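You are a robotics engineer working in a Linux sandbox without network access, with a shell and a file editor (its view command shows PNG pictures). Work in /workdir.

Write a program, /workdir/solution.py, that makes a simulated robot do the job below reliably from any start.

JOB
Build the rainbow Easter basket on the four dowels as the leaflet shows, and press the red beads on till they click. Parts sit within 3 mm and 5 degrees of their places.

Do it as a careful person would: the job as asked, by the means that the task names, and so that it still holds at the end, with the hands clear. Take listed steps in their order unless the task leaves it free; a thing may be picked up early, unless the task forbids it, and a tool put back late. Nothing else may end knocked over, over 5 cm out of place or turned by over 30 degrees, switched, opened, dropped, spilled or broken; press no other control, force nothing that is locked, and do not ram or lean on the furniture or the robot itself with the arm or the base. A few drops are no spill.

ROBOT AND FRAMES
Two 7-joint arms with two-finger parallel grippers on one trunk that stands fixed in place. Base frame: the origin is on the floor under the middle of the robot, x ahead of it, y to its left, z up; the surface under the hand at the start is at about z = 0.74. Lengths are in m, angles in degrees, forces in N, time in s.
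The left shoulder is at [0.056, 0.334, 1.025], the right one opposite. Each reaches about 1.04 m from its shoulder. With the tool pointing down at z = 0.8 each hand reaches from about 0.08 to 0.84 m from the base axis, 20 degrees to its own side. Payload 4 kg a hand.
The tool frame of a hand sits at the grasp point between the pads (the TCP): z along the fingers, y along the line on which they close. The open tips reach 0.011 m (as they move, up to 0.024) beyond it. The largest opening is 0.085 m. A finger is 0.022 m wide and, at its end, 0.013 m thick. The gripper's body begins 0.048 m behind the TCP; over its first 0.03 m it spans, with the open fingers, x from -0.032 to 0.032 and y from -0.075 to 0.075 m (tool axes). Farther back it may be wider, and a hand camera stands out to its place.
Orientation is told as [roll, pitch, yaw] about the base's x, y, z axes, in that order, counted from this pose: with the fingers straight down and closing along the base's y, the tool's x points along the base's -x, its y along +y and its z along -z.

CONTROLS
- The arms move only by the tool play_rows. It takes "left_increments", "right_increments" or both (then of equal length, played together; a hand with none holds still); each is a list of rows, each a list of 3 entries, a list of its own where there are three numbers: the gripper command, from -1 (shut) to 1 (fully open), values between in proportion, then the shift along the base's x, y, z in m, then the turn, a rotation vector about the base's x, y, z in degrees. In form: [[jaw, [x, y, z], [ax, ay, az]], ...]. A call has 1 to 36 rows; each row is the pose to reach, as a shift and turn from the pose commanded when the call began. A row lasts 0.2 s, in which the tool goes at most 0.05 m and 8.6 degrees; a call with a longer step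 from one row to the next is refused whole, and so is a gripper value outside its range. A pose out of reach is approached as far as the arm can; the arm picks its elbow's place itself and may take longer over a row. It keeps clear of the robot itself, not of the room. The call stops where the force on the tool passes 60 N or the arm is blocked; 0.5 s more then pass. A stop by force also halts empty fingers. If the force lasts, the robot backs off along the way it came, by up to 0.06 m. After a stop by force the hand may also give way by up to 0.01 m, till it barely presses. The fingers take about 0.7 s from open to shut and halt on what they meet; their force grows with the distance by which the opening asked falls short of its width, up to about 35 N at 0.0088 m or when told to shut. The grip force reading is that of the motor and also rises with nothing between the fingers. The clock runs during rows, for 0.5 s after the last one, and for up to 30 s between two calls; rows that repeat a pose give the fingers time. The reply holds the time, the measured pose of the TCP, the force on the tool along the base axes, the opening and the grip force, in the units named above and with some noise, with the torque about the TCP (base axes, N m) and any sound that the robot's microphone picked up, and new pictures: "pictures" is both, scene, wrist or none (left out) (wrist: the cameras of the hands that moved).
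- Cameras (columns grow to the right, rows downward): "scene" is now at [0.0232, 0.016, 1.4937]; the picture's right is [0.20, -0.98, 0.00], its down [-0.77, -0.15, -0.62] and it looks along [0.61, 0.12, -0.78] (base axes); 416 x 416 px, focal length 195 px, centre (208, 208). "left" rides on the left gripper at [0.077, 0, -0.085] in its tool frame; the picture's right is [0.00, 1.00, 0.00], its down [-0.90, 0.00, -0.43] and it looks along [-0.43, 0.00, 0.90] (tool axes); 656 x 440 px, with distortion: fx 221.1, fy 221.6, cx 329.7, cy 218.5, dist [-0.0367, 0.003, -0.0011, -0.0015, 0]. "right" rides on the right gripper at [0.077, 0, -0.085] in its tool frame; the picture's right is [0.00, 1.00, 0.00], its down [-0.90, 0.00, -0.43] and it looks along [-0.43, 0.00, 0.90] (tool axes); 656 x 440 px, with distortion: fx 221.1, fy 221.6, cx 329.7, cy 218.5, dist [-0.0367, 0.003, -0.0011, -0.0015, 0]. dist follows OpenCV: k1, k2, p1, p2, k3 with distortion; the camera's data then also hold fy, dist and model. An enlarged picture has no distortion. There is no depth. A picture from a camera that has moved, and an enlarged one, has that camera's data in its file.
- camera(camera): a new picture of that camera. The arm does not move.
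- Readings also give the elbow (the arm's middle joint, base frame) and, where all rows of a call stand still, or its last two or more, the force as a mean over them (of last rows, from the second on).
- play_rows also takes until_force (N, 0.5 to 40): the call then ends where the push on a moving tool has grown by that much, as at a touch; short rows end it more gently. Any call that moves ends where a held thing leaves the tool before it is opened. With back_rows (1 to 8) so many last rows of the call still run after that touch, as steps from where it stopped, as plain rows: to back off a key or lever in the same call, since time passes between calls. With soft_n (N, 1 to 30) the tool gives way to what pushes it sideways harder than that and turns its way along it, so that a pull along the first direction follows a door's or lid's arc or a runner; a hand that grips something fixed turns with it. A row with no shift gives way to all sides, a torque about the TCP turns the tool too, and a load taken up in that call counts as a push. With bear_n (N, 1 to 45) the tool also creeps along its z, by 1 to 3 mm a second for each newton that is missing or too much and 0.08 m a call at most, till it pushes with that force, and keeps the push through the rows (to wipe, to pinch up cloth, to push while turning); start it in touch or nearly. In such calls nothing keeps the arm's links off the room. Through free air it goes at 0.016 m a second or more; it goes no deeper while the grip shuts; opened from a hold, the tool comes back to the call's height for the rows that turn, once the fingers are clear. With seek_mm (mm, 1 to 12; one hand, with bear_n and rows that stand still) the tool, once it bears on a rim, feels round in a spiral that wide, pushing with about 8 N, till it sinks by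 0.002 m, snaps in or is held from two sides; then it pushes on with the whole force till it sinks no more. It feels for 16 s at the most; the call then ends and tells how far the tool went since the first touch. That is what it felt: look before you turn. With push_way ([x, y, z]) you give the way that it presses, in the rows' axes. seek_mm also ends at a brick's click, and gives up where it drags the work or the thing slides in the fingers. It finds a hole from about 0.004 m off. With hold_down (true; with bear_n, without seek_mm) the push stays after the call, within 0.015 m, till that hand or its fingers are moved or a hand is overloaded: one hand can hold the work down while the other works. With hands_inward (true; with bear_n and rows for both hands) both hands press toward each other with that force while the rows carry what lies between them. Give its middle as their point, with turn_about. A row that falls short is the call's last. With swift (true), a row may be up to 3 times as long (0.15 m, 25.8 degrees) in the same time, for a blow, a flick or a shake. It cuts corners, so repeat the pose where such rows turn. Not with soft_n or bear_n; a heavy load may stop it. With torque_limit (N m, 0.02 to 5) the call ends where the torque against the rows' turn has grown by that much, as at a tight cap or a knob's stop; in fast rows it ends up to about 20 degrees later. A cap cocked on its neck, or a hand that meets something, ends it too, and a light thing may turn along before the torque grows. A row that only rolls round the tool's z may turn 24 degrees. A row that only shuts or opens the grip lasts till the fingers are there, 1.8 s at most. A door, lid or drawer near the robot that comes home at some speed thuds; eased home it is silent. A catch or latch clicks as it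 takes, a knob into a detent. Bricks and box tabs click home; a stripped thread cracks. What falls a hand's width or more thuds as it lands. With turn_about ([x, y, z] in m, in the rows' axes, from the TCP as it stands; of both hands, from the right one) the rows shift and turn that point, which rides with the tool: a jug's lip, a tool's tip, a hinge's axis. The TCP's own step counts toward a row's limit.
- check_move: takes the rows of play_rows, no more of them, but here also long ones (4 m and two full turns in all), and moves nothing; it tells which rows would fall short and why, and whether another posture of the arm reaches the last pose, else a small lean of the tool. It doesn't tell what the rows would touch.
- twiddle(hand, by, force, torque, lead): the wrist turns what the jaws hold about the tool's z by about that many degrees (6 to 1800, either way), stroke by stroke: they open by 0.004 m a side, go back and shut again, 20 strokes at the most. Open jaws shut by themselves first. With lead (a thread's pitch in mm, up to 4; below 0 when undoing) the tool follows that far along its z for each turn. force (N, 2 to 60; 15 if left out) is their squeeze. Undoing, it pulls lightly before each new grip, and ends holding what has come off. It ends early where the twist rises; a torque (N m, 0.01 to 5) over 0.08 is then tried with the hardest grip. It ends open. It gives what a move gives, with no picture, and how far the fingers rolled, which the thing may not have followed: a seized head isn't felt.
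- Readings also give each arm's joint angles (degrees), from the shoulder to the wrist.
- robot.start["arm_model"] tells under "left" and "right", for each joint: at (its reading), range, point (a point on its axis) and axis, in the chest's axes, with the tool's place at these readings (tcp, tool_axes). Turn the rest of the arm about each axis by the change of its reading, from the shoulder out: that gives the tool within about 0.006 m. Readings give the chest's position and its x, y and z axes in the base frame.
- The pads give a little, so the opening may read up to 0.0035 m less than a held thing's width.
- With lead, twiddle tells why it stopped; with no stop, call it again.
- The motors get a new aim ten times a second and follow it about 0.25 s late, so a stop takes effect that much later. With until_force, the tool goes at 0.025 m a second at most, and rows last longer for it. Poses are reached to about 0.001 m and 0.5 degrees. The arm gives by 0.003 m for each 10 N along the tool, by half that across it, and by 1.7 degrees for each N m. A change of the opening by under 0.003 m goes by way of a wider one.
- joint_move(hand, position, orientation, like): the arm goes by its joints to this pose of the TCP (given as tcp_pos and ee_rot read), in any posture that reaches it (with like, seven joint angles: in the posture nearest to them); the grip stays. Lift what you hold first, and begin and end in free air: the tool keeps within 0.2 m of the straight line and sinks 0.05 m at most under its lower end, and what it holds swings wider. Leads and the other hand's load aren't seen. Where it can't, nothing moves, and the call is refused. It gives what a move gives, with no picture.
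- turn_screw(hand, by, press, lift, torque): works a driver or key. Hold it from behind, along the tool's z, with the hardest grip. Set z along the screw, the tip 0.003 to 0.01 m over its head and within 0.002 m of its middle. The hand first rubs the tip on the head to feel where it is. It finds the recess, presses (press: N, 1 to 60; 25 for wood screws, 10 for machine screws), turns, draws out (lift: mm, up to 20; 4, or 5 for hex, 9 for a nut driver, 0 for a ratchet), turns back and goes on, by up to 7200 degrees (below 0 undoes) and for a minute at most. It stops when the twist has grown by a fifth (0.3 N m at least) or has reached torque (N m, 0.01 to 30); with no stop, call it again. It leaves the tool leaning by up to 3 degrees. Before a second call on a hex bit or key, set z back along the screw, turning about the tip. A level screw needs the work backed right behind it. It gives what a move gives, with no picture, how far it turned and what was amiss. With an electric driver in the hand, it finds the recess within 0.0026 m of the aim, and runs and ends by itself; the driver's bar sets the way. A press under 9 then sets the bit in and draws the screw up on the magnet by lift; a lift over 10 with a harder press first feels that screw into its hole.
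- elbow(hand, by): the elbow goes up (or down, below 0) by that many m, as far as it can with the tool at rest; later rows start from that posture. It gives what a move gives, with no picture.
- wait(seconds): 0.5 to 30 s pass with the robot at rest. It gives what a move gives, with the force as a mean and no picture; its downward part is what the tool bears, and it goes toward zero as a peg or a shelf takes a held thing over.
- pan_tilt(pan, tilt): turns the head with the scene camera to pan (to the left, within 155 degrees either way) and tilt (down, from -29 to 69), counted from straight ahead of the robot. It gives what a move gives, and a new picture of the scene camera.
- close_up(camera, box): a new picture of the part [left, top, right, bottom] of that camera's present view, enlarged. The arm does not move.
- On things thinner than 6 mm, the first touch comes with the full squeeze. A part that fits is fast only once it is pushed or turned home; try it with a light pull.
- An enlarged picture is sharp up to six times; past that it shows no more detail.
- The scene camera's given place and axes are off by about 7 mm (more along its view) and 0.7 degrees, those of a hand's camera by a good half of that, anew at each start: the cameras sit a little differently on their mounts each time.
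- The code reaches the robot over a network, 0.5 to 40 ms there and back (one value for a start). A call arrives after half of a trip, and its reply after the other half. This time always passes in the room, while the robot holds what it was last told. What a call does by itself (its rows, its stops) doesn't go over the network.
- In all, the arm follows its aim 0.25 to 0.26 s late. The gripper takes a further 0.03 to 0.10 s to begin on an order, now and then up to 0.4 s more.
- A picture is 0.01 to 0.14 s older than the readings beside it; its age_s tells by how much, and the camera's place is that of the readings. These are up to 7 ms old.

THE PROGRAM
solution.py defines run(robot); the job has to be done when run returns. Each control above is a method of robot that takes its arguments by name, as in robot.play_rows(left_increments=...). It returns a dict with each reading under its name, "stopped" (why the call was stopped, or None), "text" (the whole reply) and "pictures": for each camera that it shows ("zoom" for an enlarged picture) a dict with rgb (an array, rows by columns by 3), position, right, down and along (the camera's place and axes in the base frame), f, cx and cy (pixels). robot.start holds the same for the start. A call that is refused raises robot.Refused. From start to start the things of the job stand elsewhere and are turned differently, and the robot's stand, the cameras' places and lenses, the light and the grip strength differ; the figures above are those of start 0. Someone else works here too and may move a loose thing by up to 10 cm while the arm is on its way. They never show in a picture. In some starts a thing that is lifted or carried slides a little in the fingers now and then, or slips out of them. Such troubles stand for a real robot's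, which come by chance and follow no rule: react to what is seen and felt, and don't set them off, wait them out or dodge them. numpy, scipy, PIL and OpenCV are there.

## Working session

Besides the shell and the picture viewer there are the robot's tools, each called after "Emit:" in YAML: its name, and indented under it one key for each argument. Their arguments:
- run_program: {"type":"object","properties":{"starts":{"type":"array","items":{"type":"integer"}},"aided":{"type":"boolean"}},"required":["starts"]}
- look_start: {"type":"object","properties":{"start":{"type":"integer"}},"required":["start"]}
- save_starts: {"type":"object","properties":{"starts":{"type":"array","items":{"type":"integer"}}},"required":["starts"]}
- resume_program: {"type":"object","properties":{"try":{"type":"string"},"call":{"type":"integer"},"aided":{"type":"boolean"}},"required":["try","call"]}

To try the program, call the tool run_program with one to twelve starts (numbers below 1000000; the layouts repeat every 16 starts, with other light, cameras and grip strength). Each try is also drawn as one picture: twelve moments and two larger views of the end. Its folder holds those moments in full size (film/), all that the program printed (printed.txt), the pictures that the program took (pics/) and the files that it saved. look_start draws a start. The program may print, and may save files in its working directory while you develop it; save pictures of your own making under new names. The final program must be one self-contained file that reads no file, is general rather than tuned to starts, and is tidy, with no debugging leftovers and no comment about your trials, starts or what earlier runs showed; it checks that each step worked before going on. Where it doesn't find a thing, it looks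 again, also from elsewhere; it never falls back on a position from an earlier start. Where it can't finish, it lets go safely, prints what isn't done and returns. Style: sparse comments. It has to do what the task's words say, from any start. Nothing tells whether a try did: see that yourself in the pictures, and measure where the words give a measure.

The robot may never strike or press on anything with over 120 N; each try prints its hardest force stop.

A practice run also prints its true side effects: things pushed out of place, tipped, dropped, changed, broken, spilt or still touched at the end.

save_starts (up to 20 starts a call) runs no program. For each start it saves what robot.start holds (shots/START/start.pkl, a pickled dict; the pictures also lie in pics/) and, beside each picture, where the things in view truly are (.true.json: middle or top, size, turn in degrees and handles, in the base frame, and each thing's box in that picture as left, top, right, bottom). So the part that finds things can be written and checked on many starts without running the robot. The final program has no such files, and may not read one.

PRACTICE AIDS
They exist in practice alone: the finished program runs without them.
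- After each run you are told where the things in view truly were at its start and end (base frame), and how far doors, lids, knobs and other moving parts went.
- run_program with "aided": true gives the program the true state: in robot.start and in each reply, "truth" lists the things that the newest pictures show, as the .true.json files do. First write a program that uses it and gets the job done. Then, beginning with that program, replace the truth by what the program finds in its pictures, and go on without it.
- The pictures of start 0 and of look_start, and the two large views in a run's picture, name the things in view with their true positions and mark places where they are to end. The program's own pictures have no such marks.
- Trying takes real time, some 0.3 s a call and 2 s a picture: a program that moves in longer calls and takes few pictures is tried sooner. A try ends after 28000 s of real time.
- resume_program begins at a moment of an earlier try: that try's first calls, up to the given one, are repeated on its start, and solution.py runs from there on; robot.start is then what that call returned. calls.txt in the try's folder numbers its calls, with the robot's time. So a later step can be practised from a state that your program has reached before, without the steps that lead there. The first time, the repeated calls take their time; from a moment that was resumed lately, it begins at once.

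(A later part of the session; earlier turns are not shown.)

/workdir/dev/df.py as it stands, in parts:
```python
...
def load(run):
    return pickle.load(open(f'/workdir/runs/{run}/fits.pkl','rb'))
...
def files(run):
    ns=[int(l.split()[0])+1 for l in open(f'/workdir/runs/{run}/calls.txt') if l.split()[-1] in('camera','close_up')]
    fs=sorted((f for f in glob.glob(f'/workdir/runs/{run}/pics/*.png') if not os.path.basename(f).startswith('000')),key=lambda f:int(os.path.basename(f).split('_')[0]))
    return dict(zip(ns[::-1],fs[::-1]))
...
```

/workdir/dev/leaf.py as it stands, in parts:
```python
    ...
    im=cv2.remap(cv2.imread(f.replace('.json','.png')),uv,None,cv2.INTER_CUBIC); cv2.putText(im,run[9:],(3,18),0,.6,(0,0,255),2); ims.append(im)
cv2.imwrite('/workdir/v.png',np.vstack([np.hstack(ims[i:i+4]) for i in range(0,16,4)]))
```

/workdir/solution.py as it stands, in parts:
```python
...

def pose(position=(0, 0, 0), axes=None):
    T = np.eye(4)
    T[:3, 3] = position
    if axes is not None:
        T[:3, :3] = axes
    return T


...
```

Emit:
run_program:
  starts: [149,151,152,153,155,157,158,159,160,161,162,172]

```text
start 149: the program ran to its end; ended at 873 s after 627 calls; force stops 0; side effects: none; picture: runs/032_start149/film.png
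truly, at the start (base frame, m): dowel base middle [0.402, 0.125, 0.794], turned -90.0 degrees; basket slat middle [0.399, -0.075, 0.752], turned -90.0 degrees; basket slat middle [0.562, 0.471, 0.752], turned 139.0 degrees; basket slat middle [0.561, -0.075, 0.752], turned -90.0 degrees; basket slat middle [0.691, 0.246, 0.744], turned -73.0 degrees; basket slat middle [0.469, 0.284, 0.752], turned 76.0 degrees; basket slat middle [0.335, -0.276, 0.752], turned -72.0 degrees; basket slat middle [0.449, 0.543, 0.752], turned 89.0 degrees; basket slat middle [0.489, -0.281, 0.752], turned -1.0 degrees; basket slat middle [0.345, -0.075, 0.752], turned -92.0 degrees; basket slat middle [0.399, 0.325, 0.752], turned -90.0 degrees; basket slat middle [0.501, -0.035, 0.752], turned -107.0 degrees; basket slat middle [0.561, 0.325, 0.752], turned -90.0 degrees; basket hoop middle [0.575, 0.125, 0.792], turned -90.0 degrees; wooden bead middle [0.421, 0.432, 0.757], turned -166.0 degrees; wooden bead middle [0.294, 0.384, 0.749], turned -102.0 degrees
truly, at the end (base frame, m): dowel base middle [0.399, 0.122, 0.794], turned -90.0 degrees; basket slat middle [0.454, 0.122, 0.772], turned -90.0 degrees; basket slat middle [0.344, 0.122, 0.772], turned 90.0 degrees; basket slat middle [0.398, 0.067, 0.781], turned 0.0 degrees; basket slat middle [0.345, 0.123, 0.79], turned -90.0 degrees; basket slat middle [0.454, 0.122, 0.79], turned 90.0 degrees; basket slat middle [0.4, 0.176, 0.799], turned 0.0 degrees; basket slat middle [0.399, 0.067, 0.799], turned 0.0 degrees; basket slat middle [0.454, 0.122, 0.808], turned -90.0 degrees; basket slat middle [0.344, 0.121, 0.808], turned -90.0 degrees; basket slat middle [0.399, 0.067, 0.817], turned 180.0 degrees; basket slat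 middle [0.399, 0.176, 0.817], turned 0.0 degrees; basket hoop middle [0.399, 0.121, 0.866], turned -90.0 degrees; wooden bead middle [0.454, 0.176, 0.839], turned 88.0 degrees; wooden bead middle [0.344, 0.177, 0.839], turned 162.0 degrees; wooden bead middle [0.344, 0.067, 0.839], turned 173.0 degrees

start 151: the program ran to its end; ended at 827 s after 595 calls; force stops 0; side effects: none; picture: runs/032_start151/film.png
truly, at the start (base frame, m): dowel base middle [0.381, 0.2, 0.794], turned 80.0 degrees; basket slat middle [0.367, -0.195, 0.752], turned -150.0 degrees; basket slat middle [0.453, 0.376, 0.752], turned -88.0 degrees; basket slat middle [0.686, 0.264, 0.744], turned 85.0 degrees; basket slat middle [0.622, 0.482, 0.752], turned -7.0 degrees; basket slat middle [0.322, 0.433, 0.752], turned 65.0 degrees; basket slat middle [0.507, -0.024, 0.752], turned -92.0 degrees; basket slat middle [0.677, 0.432, 0.75], turned -174.0 degrees; basket slat middle [0.615, -0.113, 0.752], turned 168.0 degrees; basket slat middle [0.545, 0.021, 0.752], turned -94.0 degrees; basket slat middle [0.399, 0.376, 0.752], turned -90.0 degrees; basket slat middle [0.45, 0.026, 0.752], turned 81.0 degrees; basket slat middle [0.513, 0.37, 0.752], turned -114.0 degrees; basket hoop middle [0.575, 0.176, 0.792], turned -90.0 degrees; wooden bead middle [0.523, 0.479, 0.757], turned 178.0 degrees; wooden bead middle [0.471, 0.594, 0.757], turned -89.0 degrees
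truly, at the end (base frame, m): dowel base middle [0.382, 0.197, 0.794], turned 80.0 degrees; basket slat middle [0.328, 0.207, 0.772], turned 80.0 degrees; basket slat middle [0.372, 0.143, 0.781], turned -10.0 degrees; basket slat middle [0.328, 0.207, 0.79], turned -100.0 degrees; basket slat middle [0.436, 0.188, 0.79], turned -100.0 degrees; basket slat middle [0.373, 0.143, 0.799], turned 170.0 degrees; basket slat middle [0.436, 0.188, 0.808], turned -100.0 degrees; basket slat middle [0.328, 0.206, 0.808], turned 80.0 degrees; basket slat middle [0.373, 0.143, 0.817], turned 170.0 degrees; basket slat middle [0.392, 0.252, 0.817], turned 170.0 degrees; basket hoop middle [0.382, 0.197, 0.866], turned -100.0 degrees; wooden bead middle [0.446, 0.242, 0.839], turned -149.0 degrees; wooden bead middle [0.337, 0.261, 0.839], turned 172.0 degrees; wooden bead middle [0.427, 0.134, 0.839], turned 19.0 degrees; blue t-shirt middle [0.411, -0.538, 0.763]; checked napkin middle [0.615, -0.501, 0.755]

start 152: the program ran to its end; ended at 830 s after 617 calls; force stops 0; side effects: none; picture: runs/032_start152/film.png
truly, at the start (base frame, m): dowel base middle [0.498, -0.03, 0.794], turned -87.0 degrees; basket slat middle [0.758, -0.287, 0.752], turned -167.0 degrees; basket slat middle [0.742, 0.201, 0.752], turned -42.0 degrees; basket slat middle [0.605, -0.306, 0.752], turned -169.0 degrees; basket slat middle [0.585, 0.416, 0.752], turned -176.0 degrees; basket slat middle [0.455, 0.339, 0.752], turned -92.0 degrees; basket slat middle [0.64, -0.178, 0.752], turned -89.0 degrees; basket slat middle [0.549, 0.275, 0.752], turned 91.0 degrees; basket slat middle [0.822, -0.225, 0.75], turned 11.0 degrees; basket slat middle [0.539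, -0.178, 0.752], turned -168.0 degrees; basket slat middle [0.51, 0.215, 0.752], turned -87.0 degrees; basket slat middle [0.503, -0.398, 0.752], turned -24.0 degrees; basket slat middle [0.67, 0.351, 0.752], turned -12.0 degrees; basket hoop middle [0.713, 0.048, 0.792], turned 86.0 degrees; wooden bead middle [0.628, 0.208, 0.757], turned 64.0 degrees; wooden bead middle [0.397, 0.184, 0.749], turned 21.0 degrees
truly, at the end (base frame, m): dowel base middle [0.496, -0.027, 0.794], turned -87.0 degrees; basket slat middle [0.441, -0.029, 0.772], turned -87.0 degrees; basket slat middle [0.55, -0.023, 0.772], turned -87.0 degrees; basket slat middle [0.493, 0.028, 0.781], turned -177.0 degrees; basket slat middle [0.55, -0.023, 0.79], turned 93.0 degrees; basket slat middle [0.441, -0.03, 0.79], turned -87.0 degrees; basket slat middle [0.493, 0.028, 0.799], turned -177.0 degrees; basket slat middle [0.499, -0.081, 0.799], turned 3.0 degrees; basket slat middle [0.442, -0.029, 0.808], turned -87.0 degrees; basket slat middle [0.55, -0.024, 0.808], turned -87.0 degrees; basket slat middle [0.499, -0.082, 0.817], turned 3.0 degrees; basket slat middle [0.492, 0.028, 0.817], turned 3.0 degrees; basket hoop middle [0.497, -0.027, 0.866], turned 93.0 degrees; wooden bead middle [0.548, 0.031, 0.839], turned -10.0 degrees; wooden bead middle [0.438, 0.025, 0.839], turned -36.0 degrees; wooden bead middle [0.444, -0.085, 0.839], turned 58.0 degrees

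start 153: the program ran to its end; ended at 815 s after 619 calls; force stops 0; side effects: none; picture: runs/032_start153/film.png
truly, at the start (base frame, m): dowel base middle [0.35, 0.072, 0.794], turned -91.0 degrees; basket slat middle [0.342, -0.128, 0.752], turned -91.0 degrees; basket slat middle [0.399, 0.311, 0.752], turned 87.0 degrees; basket slat middle [0.51, -0.015, 0.752], turned 6.0 degrees; basket slat middle [0.567, 0.267, 0.752], turned -89.0 degrees; basket slat middle [0.528, 0.442, 0.752], turned 114.0 degrees; basket slat middle [0.379, -0.347, 0.752], turned -96.0 degrees; basket slat middle [0.459, 0.269, 0.752], turned -93.0 degrees; basket slat middle [0.509, -0.128, 0.752], turned -16.0 degrees; basket slat middle [0.288, -0.127, 0.752], turned -93.0 degrees; basket slat middle [0.351, 0.272, 0.752], turned -91.0 degrees; basket slat middle [0.396, -0.129, 0.752], turned -89.0 degrees; basket slat middle [0.513, 0.268, 0.752], turned -91.0 degrees; basket hoop middle [0.577, 0.11, 0.792], turned -174.0 degrees; wooden bead middle [0.447, 0.373, 0.757], turned 137.0 degrees; wooden bead middle [0.28, 0.296, 0.757], turned -147.0 degrees
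truly, at the end (base frame, m): dowel base middle [0.349, 0.071, 0.794], turned -91.0 degrees; basket slat middle [0.404, 0.07, 0.772], turned -91.0 degrees; basket slat middle [0.295, 0.071, 0.772], turned 89.0 degrees; basket slat middle [0.348, 0.015, 0.781], turned -1.0 degrees; basket slat middle [0.295, 0.071, 0.79], turned 89.0 degrees; basket slat middle [0.405, 0.07, 0.79], turned -90.0 degrees; basket slat middle [0.35, 0.125, 0.799], turned 0.0 degrees; basket slat middle [0.349, 0.016, 0.799], turned -1.0 degrees; basket slat middle [0.405, 0.07, 0.808], turned -91.0 degrees; basket slat middle [0.295, 0.072, 0.808], turned -91.0 degrees; basket slat middle [0.349, 0.016, 0.817], turned 179.0 degrees; basket slat middle [0.35, 0.125, 0.817], turned 0.0 degrees; basket hoop middle [0.349, 0.07, 0.866], turned -91.0 degrees; wooden bead middle [0.295, 0.126, 0.839], turned 62.0 degrees; wooden bead middle [0.405, 0.125, 0.839], turned -87.0 degrees; wooden bead middle [0.404, 0.015, 0.839], turned 18.0 degrees

start 155: the program ran to its end; ended at 915 s after 676 calls; force stops 0; side effects: none; picture: runs/032_start155/film.png
truly, at the start (base frame, m): dowel base middle [0.352, 0.075, 0.794], turned -90.0 degrees; basket slat middle [0.248, 0.103, 0.744], turned -90.0 degrees; basket slat middle [0.479, 0.475, 0.752], turned 37.0 degrees; basket slat middle [0.511, -0.125, 0.752], turned -90.0 degrees; basket slat middle [0.594, 0.237, 0.752], turned 66.0 degrees; basket slat middle [0.295, 0.275, 0.752], turned -92.0 degrees; basket slat middle [0.457, -0.125, 0.752], turned -92.0 degrees; basket slat middle [0.457, 0.275, 0.752], turned -92.0 degrees; basket slat middle [0.565, -0.125, 0.752], turned -88.0 degrees; basket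 slat middle [0.328, -0.144, 0.752], turned 26.0 degrees; basket slat middle [0.366, 0.31, 0.752], turned 118.0 degrees; basket slat middle [0.34, -0.343, 0.752], turned -142.0 degrees; basket slat middle [0.511, 0.275, 0.752], turned -90.0 degrees; basket hoop middle [0.537, 0.058, 0.792], turned -46.0 degrees; wooden bead middle [0.632, 0.333, 0.749], turned -89.0 degrees; wooden bead middle [0.559, 0.367, 0.757], turned -37.0 degrees
truly, at the end (base frame, m): dowel base middle [0.353, 0.076, 0.794], turned -89.0 degrees; basket slat middle [0.408, 0.077, 0.772], turned -89.0 degrees; basket slat middle [0.298, 0.075, 0.772], turned -89.0 degrees; basket slat middle [0.408, 0.078, 0.79], turned -89.0 degrees; basket slat middle [0.298, 0.076, 0.79], turned -89.0 degrees; basket slat middle [0.351, 0.132, 0.799], turned 1.0 degrees; basket slat middle [0.354, 0.021, 0.799], turned -179.0 degrees; basket slat middle [0.299, 0.076, 0.808], turned 91.0 degrees; basket slat middle [0.408, 0.078, 0.808], turned 91.0 degrees; basket slat middle [0.355, 0.021, 0.817], turned -179.0 degrees; basket slat middle [0.352, 0.13, 0.817], turned 1.0 degrees; basket hoop middle [0.353, 0.076, 0.866], turned -89.0 degrees; wooden bead middle [0.299, 0.02, 0.839], turned 141.0 degrees; blue t-shirt middle [0.36, -0.638, 0.763]; checked napkin middle [0.565, -0.601, 0.755]
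Trying again: the purple slat has moved.

start 157: the program ran to its end; ended at 978 s after 699 calls; force stops 0; side effects: none; picture: runs/032_start157/film.png
truly, at the start (base frame, m): dowel base middle [0.367, 0.045, 0.794], turned -173.0 degrees; basket slat middle [0.551, -0.308, 0.752], turned -169.0 degrees; basket slat middle [0.45, 0.305, 0.752], turned 100.0 degrees; basket slat middle [0.683, -0.126, 0.744], turned -107.0 degrees; basket slat middle [0.483, 0.105, 0.752], turned -92.0 degrees; basket slat middle [0.345, 0.275, 0.752], turned -92.0 degrees; basket slat middle [0.363, -0.289, 0.752], turned 119.0 degrees; basket slat middle [0.507, 0.275, 0.752], turned -92.0 degrees; basket slat middle [0.538, -0.096, 0.752], turned 50.0 degrees; basket slat middle [0.345, -0.125, 0.752], turned -92.0 degrees; basket slat middle [0.386, 0.272, 0.752], turned 95.0 degrees; basket slat middle [0.453, -0.125, 0.752], turned -88.0 degrees; basket slat middle [0.613, 0.409, 0.752], turned -3.0 degrees; basket hoop middle [0.618, 0.095, 0.789], turned -97.0 degrees; wooden bead middle [0.347, 0.444, 0.757], turned 68.0 degrees; wooden bead middle [0.67, 0.299, 0.749], turned -76.0 degrees
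truly, at the end (base frame, m): dowel base middle [0.368, 0.046, 0.794], turned -174.0 degrees; basket slat middle [0.314, 0.04, 0.772], turned -84.0 degrees; basket slat middle [0.423, 0.052, 0.772], turned 96.0 degrees; basket slat middle [0.362, 0.1, 0.781], turned -174.0 degrees; basket slat middle [0.374, -0.008, 0.781], turned -174.0 degrees; basket slat middle [0.423, 0.052, 0.79], turned -84.0 degrees; basket slat middle [0.314, 0.04, 0.79], turned -84.0 degrees; basket slat middle [0.362, 0.101, 0.799], turned 6.0 degrees; basket slat middle [0.374, -0.008, 0.799], turned 6.0 degrees; basket slat middle [0.314, 0.041, 0.808], turned -84.0 degrees; basket slat middle [0.422, 0.052, 0.808], turned 96.0 degrees; basket slat middle [0.373, -0.009, 0.817], turned 6.0 degrees; basket slat middle [0.362, 0.101, 0.817], turned 6.0 degrees; basket hoop middle [0.368, 0.046, 0.866], turned -84.0 degrees; wooden bead middle [0.417, 0.107, 0.839], turned -29.0 degrees; wooden bead middle [0.319, -0.014, 0.839], turned 41.0 degrees
Trying again: the blue slat slipped out of the fingers.
Trying again: the orange slat slipped out of the fingers.

start 158: the program ran to its end; ended at 874 s after 616 calls; force stops 0; side effects: none; picture: runs/032_start158/film.png
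truly, at the start (base frame, m): dowel base middle [0.367, 0.018, 0.794], turned -90.0 degrees; basket slat middle [0.366, -0.182, 0.752], turned -90.0 degrees; basket slat middle [0.417, 0.219, 0.752], turned -88.0 degrees; basket slat middle [0.558, -0.1, 0.752], turned -68.0 degrees; basket slat middle [0.449, 0.442, 0.752], turned 71.0 degrees; basket slat middle [0.309, 0.218, 0.752], turned -92.0 degrees; basket slat middle [0.383, -0.331, 0.752], turned 172.0 degrees; basket slat middle [0.619, 0.267, 0.752], turned 114.0 degrees; basket slat middle [0.442, -0.208, 0.752], turned 88.0 degrees; basket slat middle [0.312, -0.182, 0.752], turned -92.0 degrees; basket slat middle [0.363, 0.218, 0.752], turned -90.0 degrees; basket slat middle [0.254, -0.175, 0.744], turned -90.0 degrees; basket slat middle [0.525, 0.219, 0.752], turned -90.0 degrees; basket hoop middle [0.553, 0.059, 0.792], turned -168.0 degrees; wooden bead middle [0.486, 0.189, 0.757], turned -40.0 degrees; wooden bead middle [0.602, 0.173, 0.757], turned 144.0 degrees
truly, at the end (base frame, m): dowel base middle [0.364, 0.019, 0.794], turned -89.0 degrees; basket slat middle [0.309, 0.018, 0.772], turned -89.0 degrees; basket slat middle [0.418, 0.021, 0.772], turned -89.0 degrees; basket slat middle [0.365, -0.035, 0.781], turned 1.0 degrees; basket slat middle [0.363, 0.073, 0.781], turned 1.0 degrees; basket slat middle [0.419, 0.02, 0.79], turned -89.0 degrees; basket slat middle [0.309, 0.018, 0.79], turned -89.0 degrees; basket slat middle [0.363, 0.074, 0.799], turned -179.0 degrees; basket slat middle [0.365, -0.035, 0.799], turned 1.0 degrees; basket slat middle [0.309, 0.018, 0.808], turned -89.0 degrees; basket slat middle [0.419, 0.02, 0.808], turned -89.0 degrees; basket slat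 middle [0.365, -0.036, 0.817], turned -179.0 degrees; basket slat middle [0.363, 0.073, 0.817], turned 1.0 degrees; basket hoop middle [0.363, 0.02, 0.866], turned -89.0 degrees; wooden bead middle [0.418, 0.075, 0.839], turned -113.0 degrees; wooden bead middle [0.42, -0.035, 0.839], turned 91.0 degrees
Trying again: the red bead has moved.

start 159: the program ran to its end; ended at 935 s after 665 calls; force stops 0; side effects: none; picture: runs/032_start159/film.png
truly, at the start (base frame, m): dowel base middle [0.418, 0.174, 0.794], turned -92.0 degrees; basket slat middle [0.456, -0.215, 0.752], turned 155.0 degrees; basket slat middle [0.474, 0.589, 0.752], turned 135.0 degrees; basket slat middle [0.572, -0.03, 0.752], turned -92.0 degrees; basket slat middle [0.643, 0.326, 0.752], turned 72.0 degrees; basket slat middle [0.296, 0.22, 0.744], turned -93.0 degrees; basket slat middle [0.524, 0.002, 0.752], turned -94.0 degrees; basket slat middle [0.501, 0.401, 0.752], turned 50.0 degrees; basket slat middle [0.701, -0.083, 0.75], turned 175.0 degrees; basket slat middle [0.356, -0.025, 0.752], turned -94.0 degrees; basket slat middle [0.43, 0.301, 0.752], turned -176.0 degrees; basket slat middle [0.464, -0.028, 0.752], turned -90.0 degrees; basket slat middle [0.583, 0.369, 0.752], turned -92.0 degrees; basket hoop middle [0.591, 0.169, 0.792], turned -92.0 degrees; wooden bead middle [0.294, 0.478, 0.749], turned -98.0 degrees; wooden bead middle [0.655, 0.459, 0.757], turned -134.0 degrees
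truly, at the end (base frame, m): dowel base middle [0.421, 0.171, 0.794], turned -91.0 degrees; basket slat middle [0.476, 0.17, 0.772], turned -91.0 degrees; basket slat middle [0.367, 0.172, 0.772], turned 89.0 degrees; basket slat middle [0.421, 0.116, 0.781], turned -1.0 degrees; basket slat middle [0.367, 0.171, 0.79], turned -91.0 degrees; basket slat middle [0.476, 0.17, 0.79], turned -91.0 degrees; basket slat middle [0.423, 0.226, 0.799], turned -1.0 degrees; basket slat middle [0.42, 0.116, 0.799], turned 179.0 degrees; basket slat middle [0.476, 0.17, 0.808], turned -91.0 degrees; basket slat middle [0.366, 0.172, 0.808], turned 89.0 degrees; basket slat middle [0.421, 0.116, 0.817], turned -1.0 degrees; basket slat middle [0.422, 0.225, 0.817], turned 179.0 degrees; basket hoop middle [0.422, 0.171, 0.866], turned -91.0 degrees; wooden bead middle [0.367, 0.227, 0.839], turned -144.0 degrees; wooden bead middle [0.476, 0.115, 0.839], turned -25.0 degrees; blue t-shirt middle [0.41, -0.538, 0.763]
Trying again: the purple slat has moved.

start 160: the program ran to its end; ended at 801 s after 608 calls; force stops 0; side effects: none; picture: runs/032_start160/film.png
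truly, at the start (base frame, m): dowel base middle [0.505, 0.126, 0.794], turned -90.0 degrees; basket slat middle [0.664, -0.252, 0.752], turned 53.0 degrees; basket slat middle [0.555, 0.326, 0.752], turned -88.0 degrees; basket slat middle [0.665, -0.073, 0.752], turned -90.0 degrees; basket slat middle [0.657, 0.242, 0.752], turned -171.0 degrees; basket slat middle [0.467, 0.527, 0.752], turned -147.0 degrees; basket slat middle [0.611, -0.074, 0.752], turned -92.0 degrees; basket slat middle [0.638, 0.519, 0.752], turned 19.0 degrees; basket slat middle [0.719, -0.073, 0.752], turned -88.0 degrees; basket slat middle [0.509, -0.284, 0.752], turned -3.0 degrees; basket slat middle [0.466, 0.321, 0.752], turned 58.0 degrees; basket slat middle [0.542, -0.034, 0.752], turned -59.0 degrees; basket slat middle [0.65, 0.401, 0.752], turned -97.0 degrees; basket hoop middle [0.712, 0.114, 0.792], turned -69.0 degrees; wooden bead middle [0.605, 0.335, 0.757], turned -150.0 degrees; wooden bead middle [0.692, 0.433, 0.757], turned 69.0 degrees
truly, at the end (base frame, m): dowel base middle [0.509, 0.128, 0.794], turned -89.0 degrees; basket slat middle [0.455, 0.127, 0.772], turned 91.0 degrees; basket slat middle [0.564, 0.129, 0.772], turned -89.0 degrees; basket slat middle [0.511, 0.074, 0.781], turned -179.0 degrees; basket slat middle [0.509, 0.182, 0.781], turned -179.0 degrees; basket slat middle [0.455, 0.127, 0.79], turned 91.0 degrees; basket slat middle [0.564, 0.129, 0.79], turned -89.0 degrees; basket slat middle [0.509, 0.182, 0.799], turned 1.0 degrees; basket slat middle [0.51, 0.073, 0.799], turned -179.0 degrees; basket slat middle [0.454, 0.128, 0.808], turned 91.0 degrees; basket slat middle [0.565, 0.128, 0.808], turned -89.0 degrees; basket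 slat middle [0.51, 0.073, 0.817], turned 1.0 degrees; basket slat middle [0.509, 0.183, 0.817], turned -179.0 degrees; basket hoop middle [0.51, 0.129, 0.866], turned -89.0 degrees; wooden bead middle [0.454, 0.182, 0.839], turned 132.0 degrees; wooden bead middle [0.455, 0.072, 0.839], turned -124.0 degrees

start 161: the program ran to its end; ended at 871 s after 622 calls; force stops 0; side effects: none; picture: runs/032_start161/film.png
truly, at the start (base frame, m): dowel base middle [0.452, 0.075, 0.794], turned -90.0 degrees; basket slat middle [0.433, -0.195, 0.752], turned 10.0 degrees; basket slat middle [0.488, 0.254, 0.752], turned 89.0 degrees; basket slat middle [0.735, 0.069, 0.744], turned 94.0 degrees; basket slat middle [0.666, 0.299, 0.752], turned -84.0 degrees; basket slat middle [0.404, 0.251, 0.752], turned -81.0 degrees; basket slat middle [0.557, -0.125, 0.752], turned -92.0 degrees; basket slat middle [0.557, 0.275, 0.752], turned -92.0 degrees; basket slat middle [0.542, -0.325, 0.752], turned -6.0 degrees; basket slat middle [0.692, -0.097, 0.752], turned 77.0 degrees; basket slat middle [0.449, 0.275, 0.752], turned -90.0 degrees; basket slat middle [0.348, -0.085, 0.749], turned 88.0 degrees; basket slat middle [0.407, 0.465, 0.752], turned -125.0 degrees; basket hoop middle [0.625, 0.075, 0.792], turned -90.0 degrees; wooden bead middle [0.716, 0.207, 0.749], turned -16.0 degrees; wooden bead middle [0.546, 0.476, 0.757], turned 89.0 degrees
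truly, at the end (base frame, m): dowel base middle [0.452, 0.074, 0.794], turned -89.0 degrees; basket slat middle [0.507, 0.075, 0.772], turned 90.0 degrees; basket slat middle [0.397, 0.074, 0.772], turned 91.0 degrees; basket slat middle [0.397, 0.074, 0.79], turned -89.0 degrees; basket slat middle [0.507, 0.075, 0.79], turned -89.0 degrees; basket slat middle [0.451, 0.129, 0.799], turned 1.0 degrees; basket slat middle [0.452, 0.02, 0.799], turned 1.0 degrees; basket slat middle [0.507, 0.075, 0.808], turned 91.0 degrees; basket slat middle [0.396, 0.073, 0.808], turned -89.0 degrees; basket slat middle [0.452, 0.02, 0.817], turned 1.0 degrees; basket slat middle [0.451, 0.13, 0.817], turned -179.0 degrees; basket hoop middle [0.452, 0.075, 0.866], turned -89.0 degrees; wooden bead middle [0.506, 0.13, 0.839], turned -18.0 degrees; wooden bead middle [0.397, 0.019, 0.839], turned -80.0 degrees; blue t-shirt middle [0.461, -0.638, 0.763]; checked napkin middle [0.665, -0.601, 0.755]

start 162: the program ran to its end; ended at 1080 s after 731 calls; force stops 0; side effects: none; picture: runs/032_start162/film.png
truly, at the start (base frame, m): dowel base middle [0.302, 0.075, 0.794], turned -90.0 degrees; basket slat middle [0.299, -0.125, 0.752], turned -90.0 degrees; basket slat middle [0.408, 0.449, 0.752], turned -135.0 degrees; basket slat middle [0.422, -0.263, 0.752], turned -91.0 degrees; basket slat middle [0.498, 0.334, 0.752], turned 84.0 degrees; basket slat middle [0.286, 0.395, 0.752], turned -128.0 degrees; basket slat middle [0.581, -0.005, 0.744], turned -88.0 degrees; basket slat middle [0.407, 0.308, 0.752], turned -78.0 degrees; basket slat middle [0.564, -0.212, 0.751], turned 34.0 degrees; basket slat middle [0.245, -0.125, 0.752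], turned -92.0 degrees; basket slat middle [0.195, 0.306, 0.744], turned 92.0 degrees; basket slat middle [0.366, -0.223, 0.752], turned 74.0 degrees; basket slat middle [0.564, 0.298, 0.744], turned -89.0 degrees; basket hoop middle [0.483, 0.038, 0.792], turned -4.0 degrees; wooden bead middle [0.304, 0.297, 0.757], turned -49.0 degrees; wooden bead middle [0.441, 0.17, 0.757], turned 171.0 degrees
truly, at the end (base frame, m): dowel base middle [0.302, 0.08, 0.794], turned -88.0 degrees; basket slat middle [0.247, 0.079, 0.772], turned -88.0 degrees; basket slat middle [0.357, 0.082, 0.772], turned 92.0 degrees; basket slat middle [0.305, 0.026, 0.781], turned -178.0 degrees; basket slat middle [0.301, 0.135, 0.781], turned 2.0 degrees; basket slat middle [0.357, 0.082, 0.79], turned 92.0 degrees; basket slat middle [0.248, 0.079, 0.79], turned 92.0 degrees; basket slat middle [0.3, 0.135, 0.799], turned 2.0 degrees; basket slat middle [0.304, 0.025, 0.799], turned -178.0 degrees; basket slat middle [0.358, 0.082, 0.808], turned -88.0 degrees; basket slat middle [0.248, 0.079, 0.808], turned 92.0 degrees; basket slat middle [0.305, 0.026, 0.817], turned 2.0 degrees; basket slat middle [0.301, 0.135, 0.817], turned -178.0 degrees; basket hoop middle [0.302, 0.08, 0.866], turned 92.0 degrees; wooden bead middle [0.356, 0.137, 0.839], turned 15.0 degrees; wooden bead middle [0.246, 0.133, 0.839], turned 129.0 degrees
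Trying again: the yellow slat has moved.

start 172: the program ran to its end; ended at 935 s after 631 calls; force stops 0; side effects: none; picture: runs/032_start172/film.png
truly, at the start (base frame, m): dowel base middle [0.528, 0.06, 0.794], turned 174.0 degrees; basket slat middle [0.404, 0.044, 0.749], turned -90.0 degrees; basket slat middle [0.553, 0.275, 0.752], turned -88.0 degrees; basket slat middle [0.661, -0.125, 0.752], turned -90.0 degrees; basket slat middle [0.715, 0.275, 0.752], turned -88.0 degrees; basket slat middle [0.495, 0.501, 0.749], turned 0.0 degrees; basket slat middle [0.581, -0.108, 0.752], turned 46.0 degrees; basket slat middle [0.601, 0.304, 0.752], turned -93.0 degrees; basket slat middle [0.736, -0.189, 0.752], turned -53.0 degrees; basket slat middle [0.436, -0.176, 0.752], turned 98.0 degrees; basket slat middle [0.407, 0.256, 0.752], turned -74.0 degrees; basket slat middle [0.568, -0.281, 0.752], turned 51.0 degrees; basket slat middle [0.674, 0.417, 0.752], turned 89.0 degrees; basket hoop middle [0.719, 0.092, 0.792], turned -159.0 degrees; wooden bead middle [0.605, 0.453, 0.757], turned -149.0 degrees; wooden bead middle [0.786, 0.267, 0.749], turned 72.0 degrees
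truly, at the end (base frame, m): dowel base middle [0.529, 0.061, 0.794], turned 174.0 degrees; basket slat middle [0.584, 0.054, 0.772], turned -96.0 degrees; basket slat middle [0.475, 0.066, 0.772], turned -96.0 degrees; basket slat middle [0.524, 0.006, 0.781], turned 174.0 degrees; basket slat middle [0.535, 0.115, 0.781], turned -6.0 degrees; basket slat middle [0.474, 0.066, 0.79], turned -96.0 degrees; basket slat middle [0.584, 0.055, 0.79], turned 84.0 degrees; basket slat middle [0.535, 0.116, 0.799], turned 174.0 degrees; basket slat middle [0.524, 0.006, 0.799], turned -6.0 degrees; basket slat middle [0.584, 0.055, 0.808], turned 84.0 degrees; basket slat middle [0.475, 0.067, 0.808], turned -96.0 degrees; basket slat middle [0.524, 0.006, 0.817], turned -6.0 degrees; basket slat middle [0.536, 0.116, 0.817], turned -6.0 degrees; basket hoop middle [0.53, 0.061, 0.866], turned -96.0 degrees; wooden bead middle [0.48, 0.121, 0.839], turned 116.0 degrees; wooden bead middle [0.469, 0.012, 0.839], turned 30.0 degrees
Trying again: the pink slat slipped out of the fingers.
```

```bash
cd /workdir && cat > dev/ends.py <<'EOF'
import glob,cv2,sys,os,numpy as np
tiles=[]
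def fitin(im,w,h):
    s=min(w/im.shape[1],h/im.shape[0]); im=cv2.resize(im,None,fx=s,fy=s,interpolation=cv2.INTER_AREA if s<1 else cv2.INTER_CUBIC)
    out=np.zeros((h,w,3),np.uint8); out[:im.shape[0],:im.shape[1]]=im[:h,:w]; return out
for d in sorted(glob.glob(f'/workdir/runs/{sys.argv[1]}_*')):
    fs=sorted(glob.glob(d+'/pics/*.png'),key=lambda f:int(os.path.basename(f).split('_')[0]))
    t=np.hstack([fitin(cv2.imread(fs[-3]),400,330),fitin(cv2.imread(fs[-1]),240,330)]); cv2.putText(t,d.split('start')[1],(3,20),0,.7,(0,0,255),2); tiles.append(t)
    print(d,len(fs),os.path.basename(fs[-1]))
while len(tiles)%3: tiles.append(0*tiles[0])
cv2.imwrite('/workdir/v.png',np.vstack([np.hstack(tiles[i:i+3]) for i in range(0,len(tiles),3)]))
EOF
python dev/ends.py 032
```

```text
/workdir/runs/032_start149 126 677_zoom.png
/workdir/runs/032_start151 126 643_zoom.png
/workdir/runs/032_start152 121 666_zoom.png
/workdir/runs/032_start153 122 668_zoom.png
/workdir/runs/032_start155 143 725_zoom.png
/workdir/runs/032_start157 143 749_zoom.png
/workdir/runs/032_start158 134 666_zoom.png
/workdir/runs/032_start159 136 716_zoom.png
/workdir/runs/032_start160 120 656_zoom.png
/workdir/runs/032_start161 127 671_zoom.png
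/workdir/runs/032_start162 144 785_zoom.png
/workdir/runs/032_start172 136 682_zoom.png
```

View /workdir/v.png

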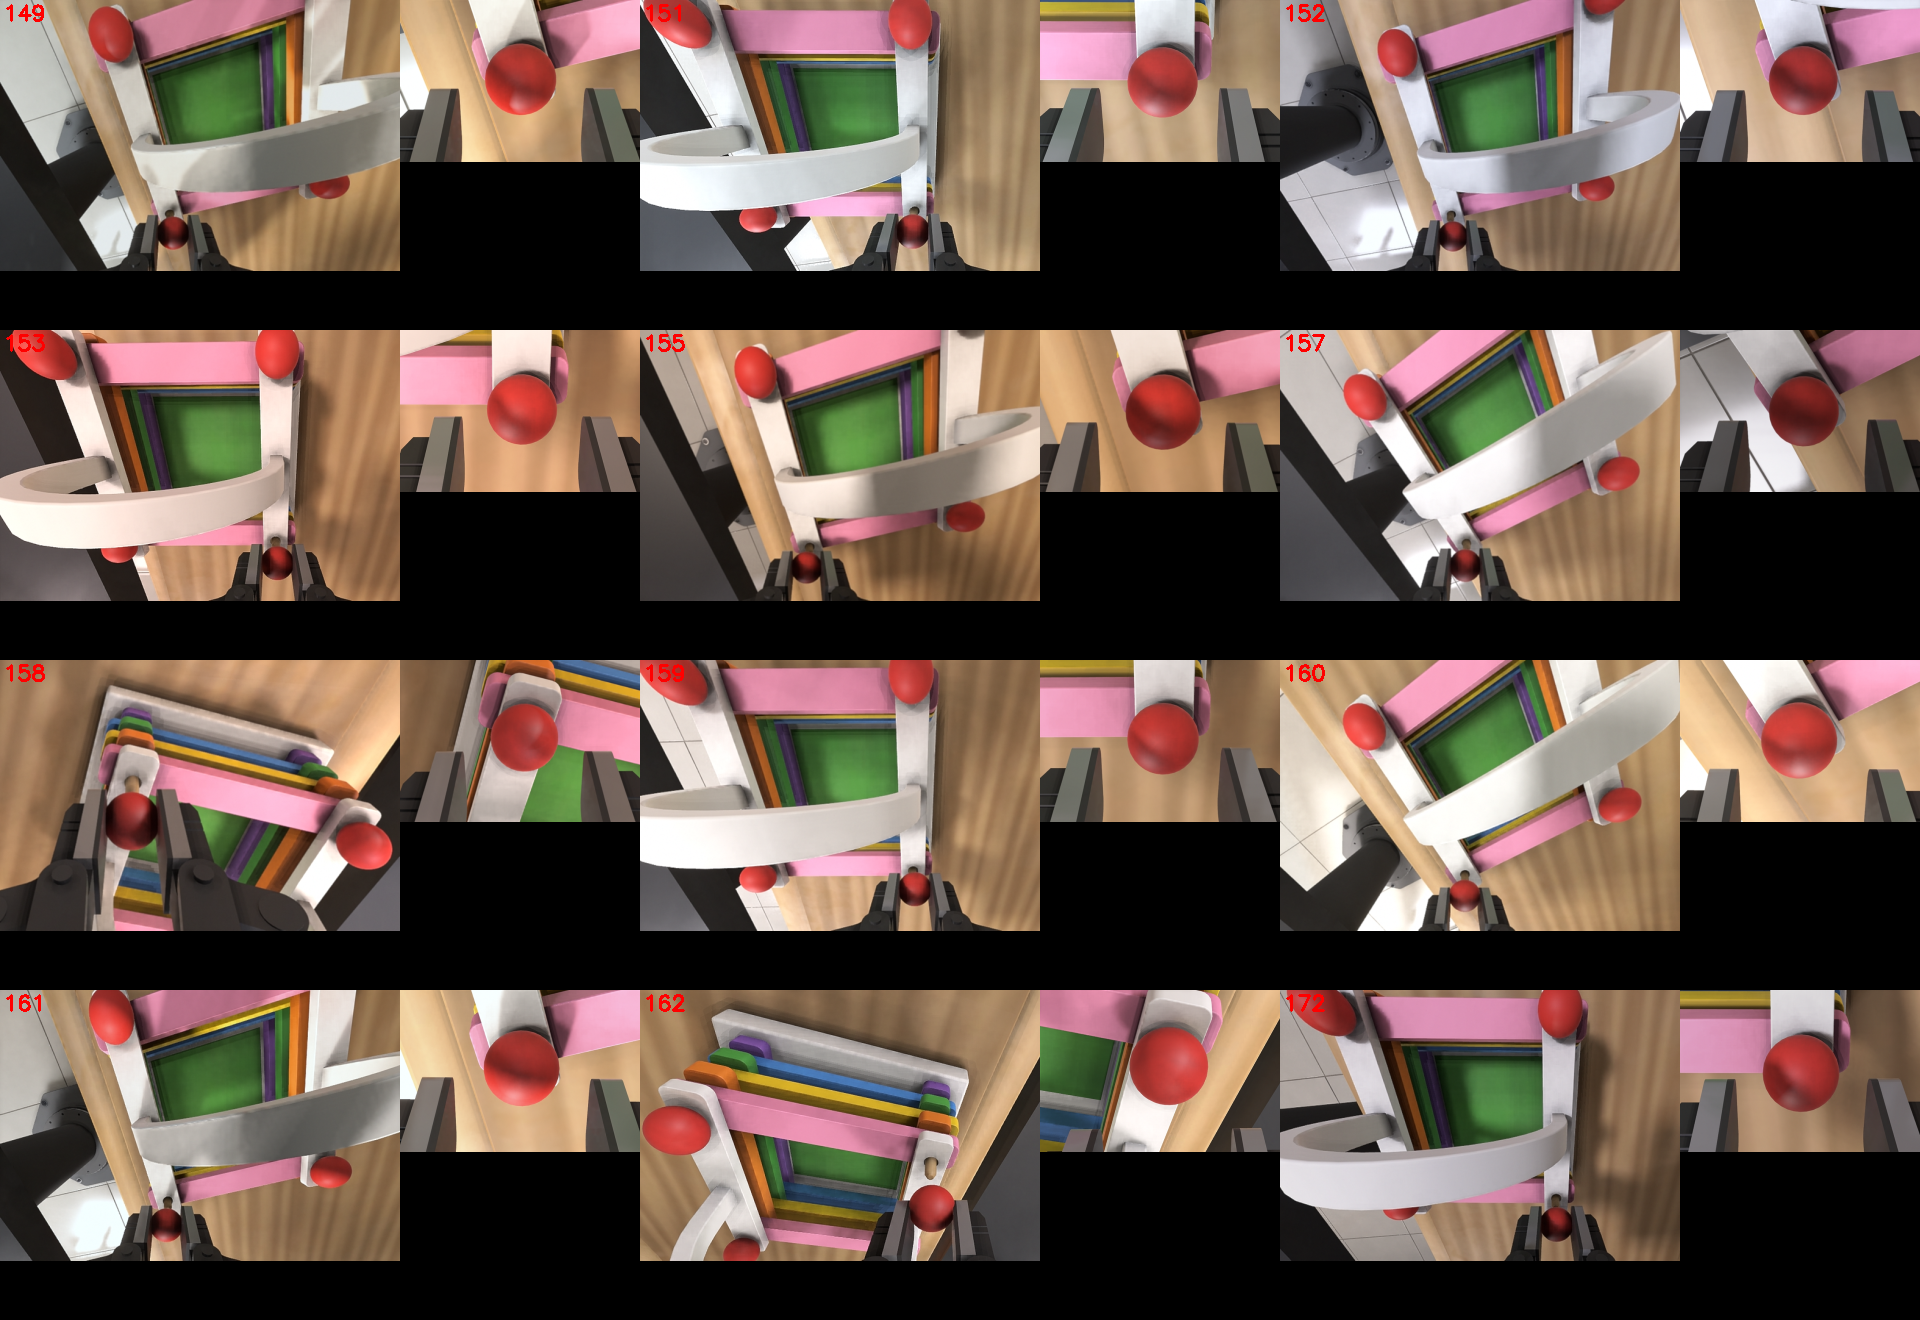

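```bash
cd /workdir && cat > dev/ends2.py <<'EOF'
import glob,cv2,json,numpy as np
B={149:(.399,.122),151:(.382,.197),152:(.496,-.027),153:(.349,.071),155:(.353,.076),157:(.368,.046),158:(.364,.019),159:(.421,.171),160:(.509,.128),161:(.452,.074),162:(.302,.08),172:(.529,.061)}
T=[]
for s,b in B.items():
    d=f'/workdir/runs/032_start{s}'; j=json.load(open(d+'/pics/000_scene.json')); im=cv2.imread(sorted(glob.glob(d+'/film/*.png'))[-1]); k=im.shape[0]/416
    L=np.array([j['right'],j['down'],j['along']])@(np.r_[b,.83]-j['position']); u,v=(k*(j['f']*L[:2]/L[2]+[j['cx'],j['cy']])).astype(int); r=int(36*k)
    t=cv2.resize(im[v-r:v+r,u-r:u+r],(400,400),interpolation=cv2.INTER_CUBIC); cv2.putText(t,str(s),(3,20),0,.7,(0,0,0),2); T.append(t)
cv2.imwrite('/workdir/v.png',np.vstack([np.hstack(T[i:i+4]) for i in range(0,12,4)]))
EOF
python dev/ends2.py; cat src/*.py | cmp - solution.py && cmp solution.py runs/032_start172/solution.py && echo same; grep -nE "open\(|truth|pickle|debug|TODO" solution.py; cat runs/032_*/printed.txt
```

```text
same
Trying again: the purple slat has moved.
Trying again: the blue slat slipped out of the fingers.
Trying again: the orange slat slipped out of the fingers.
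Trying again: the red bead has moved.
Trying again: the purple slat has moved.
Trying again: the yellow slat has moved.
Trying again: the pink slat slipped out of the fingers.
```

View /workdir/v.png

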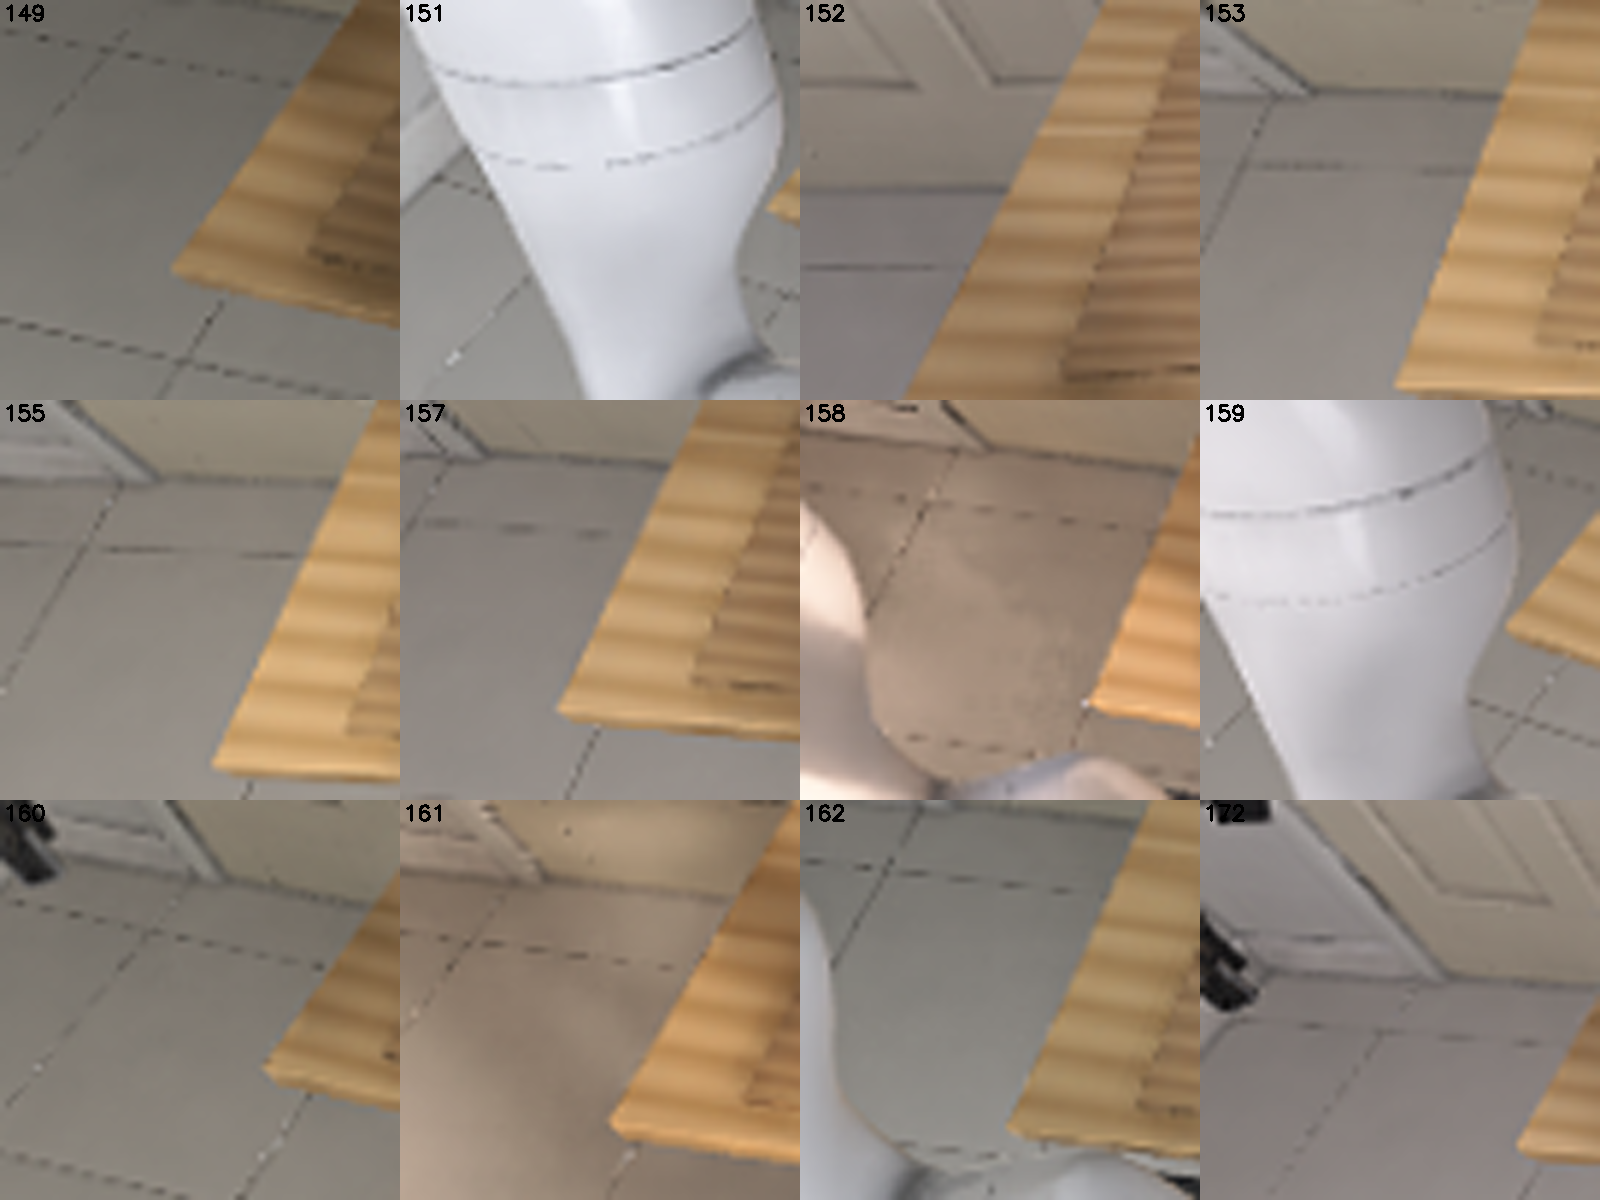

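```bash
cd /workdir && cat src/*.py | cmp - solution.py && echo same && wc -l solution.py && cat dev/ends2.py && ls -d */ && ls -dt tries/* 2>/dev/null | head -20
```

```text
same
1562 solution.py
import glob,cv2,json,numpy as np
B={149:(.399,.122),151:(.382,.197),152:(.496,-.027),153:(.349,.071),155:(.353,.076),157:(.368,.046),158:(.364,.019),159:(.421,.171),160:(.509,.128),161:(.452,.074),162:(.302,.08),172:(.529,.061)}
T=[]
for s,b in B.items():
    d=f'/workdir/runs/032_start{s}'; j=json.load(open(d+'/pics/000_scene.json')); im=cv2.imread(sorted(glob.glob(d+'/film/*.png'))[-1]); k=im.shape[0]/416
    L=np.array([j['right'],j['down'],j['along']])@(np.r_[b,.83]-j['position']); u,v=(k*(j['f']*L[:2]/L[2]+[j['cx'],j['cy']])).astype(int); r=int(36*k)
    t=cv2.resize(im[v-r:v+r,u-r:u+r],(400,400),interpolation=cv2.INTER_CUBIC); cv2.putText(t,str(s),(3,20),0,.7,(0,0,0),2); T.append(t)
cv2.imwrite('/workdir/v.png',np.vstack([np.hstack(T[i:i+4]) for i in range(0,12,4)]))
dev/
pics/
runs/
shots/
src/
start0/
```

```bash
cd /workdir && ls runs/032_start149 runs/032_start149/film && python3 -c "
import cv2,glob
for f in sorted(glob.glob('runs/032_start149/film/*.png')): print(f, cv2.imread(f).shape)
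" && sed -i 's/; r=int(36\*k)/; u+=(im.shape[1]-im.shape[0])\/\/2; r=int(36*k)/' dev/ends2.py && python3 dev/ends2.py
```

```text
runs/032_start149:
calls.txt
film
film.png
pics
printed.txt
solution.py

runs/032_start149/film:
00_0s.png
01_40s.png
02_64s.png
03_116s.png
04_165s.png
05_206s.png
06_285s.png
07_357s.png
08_494s.png
09_677s.png
10_754s.png
11_873s.png
runs/032_start149/film/00_0s.png (400, 640, 3)
runs/032_start149/film/01_40s.png (400, 640, 3)
runs/032_start149/film/02_64s.png (400, 640, 3)
runs/032_start149/film/03_116s.png (400, 640, 3)
runs/032_start149/film/04_165s.png (400, 640, 3)
runs/032_start149/film/05_206s.png (400, 640, 3)
runs/032_start149/film/06_285s.png (400, 640, 3)
runs/032_start149/film/07_357s.png (400, 640, 3)
runs/032_start149/film/08_494s.png (400, 640, 3)
runs/032_start149/film/09_677s.png (400, 640, 3)
runs/032_start149/film/10_754s.png (400, 640, 3)
runs/032_start149/film/11_873s.png (400, 640, 3)
```

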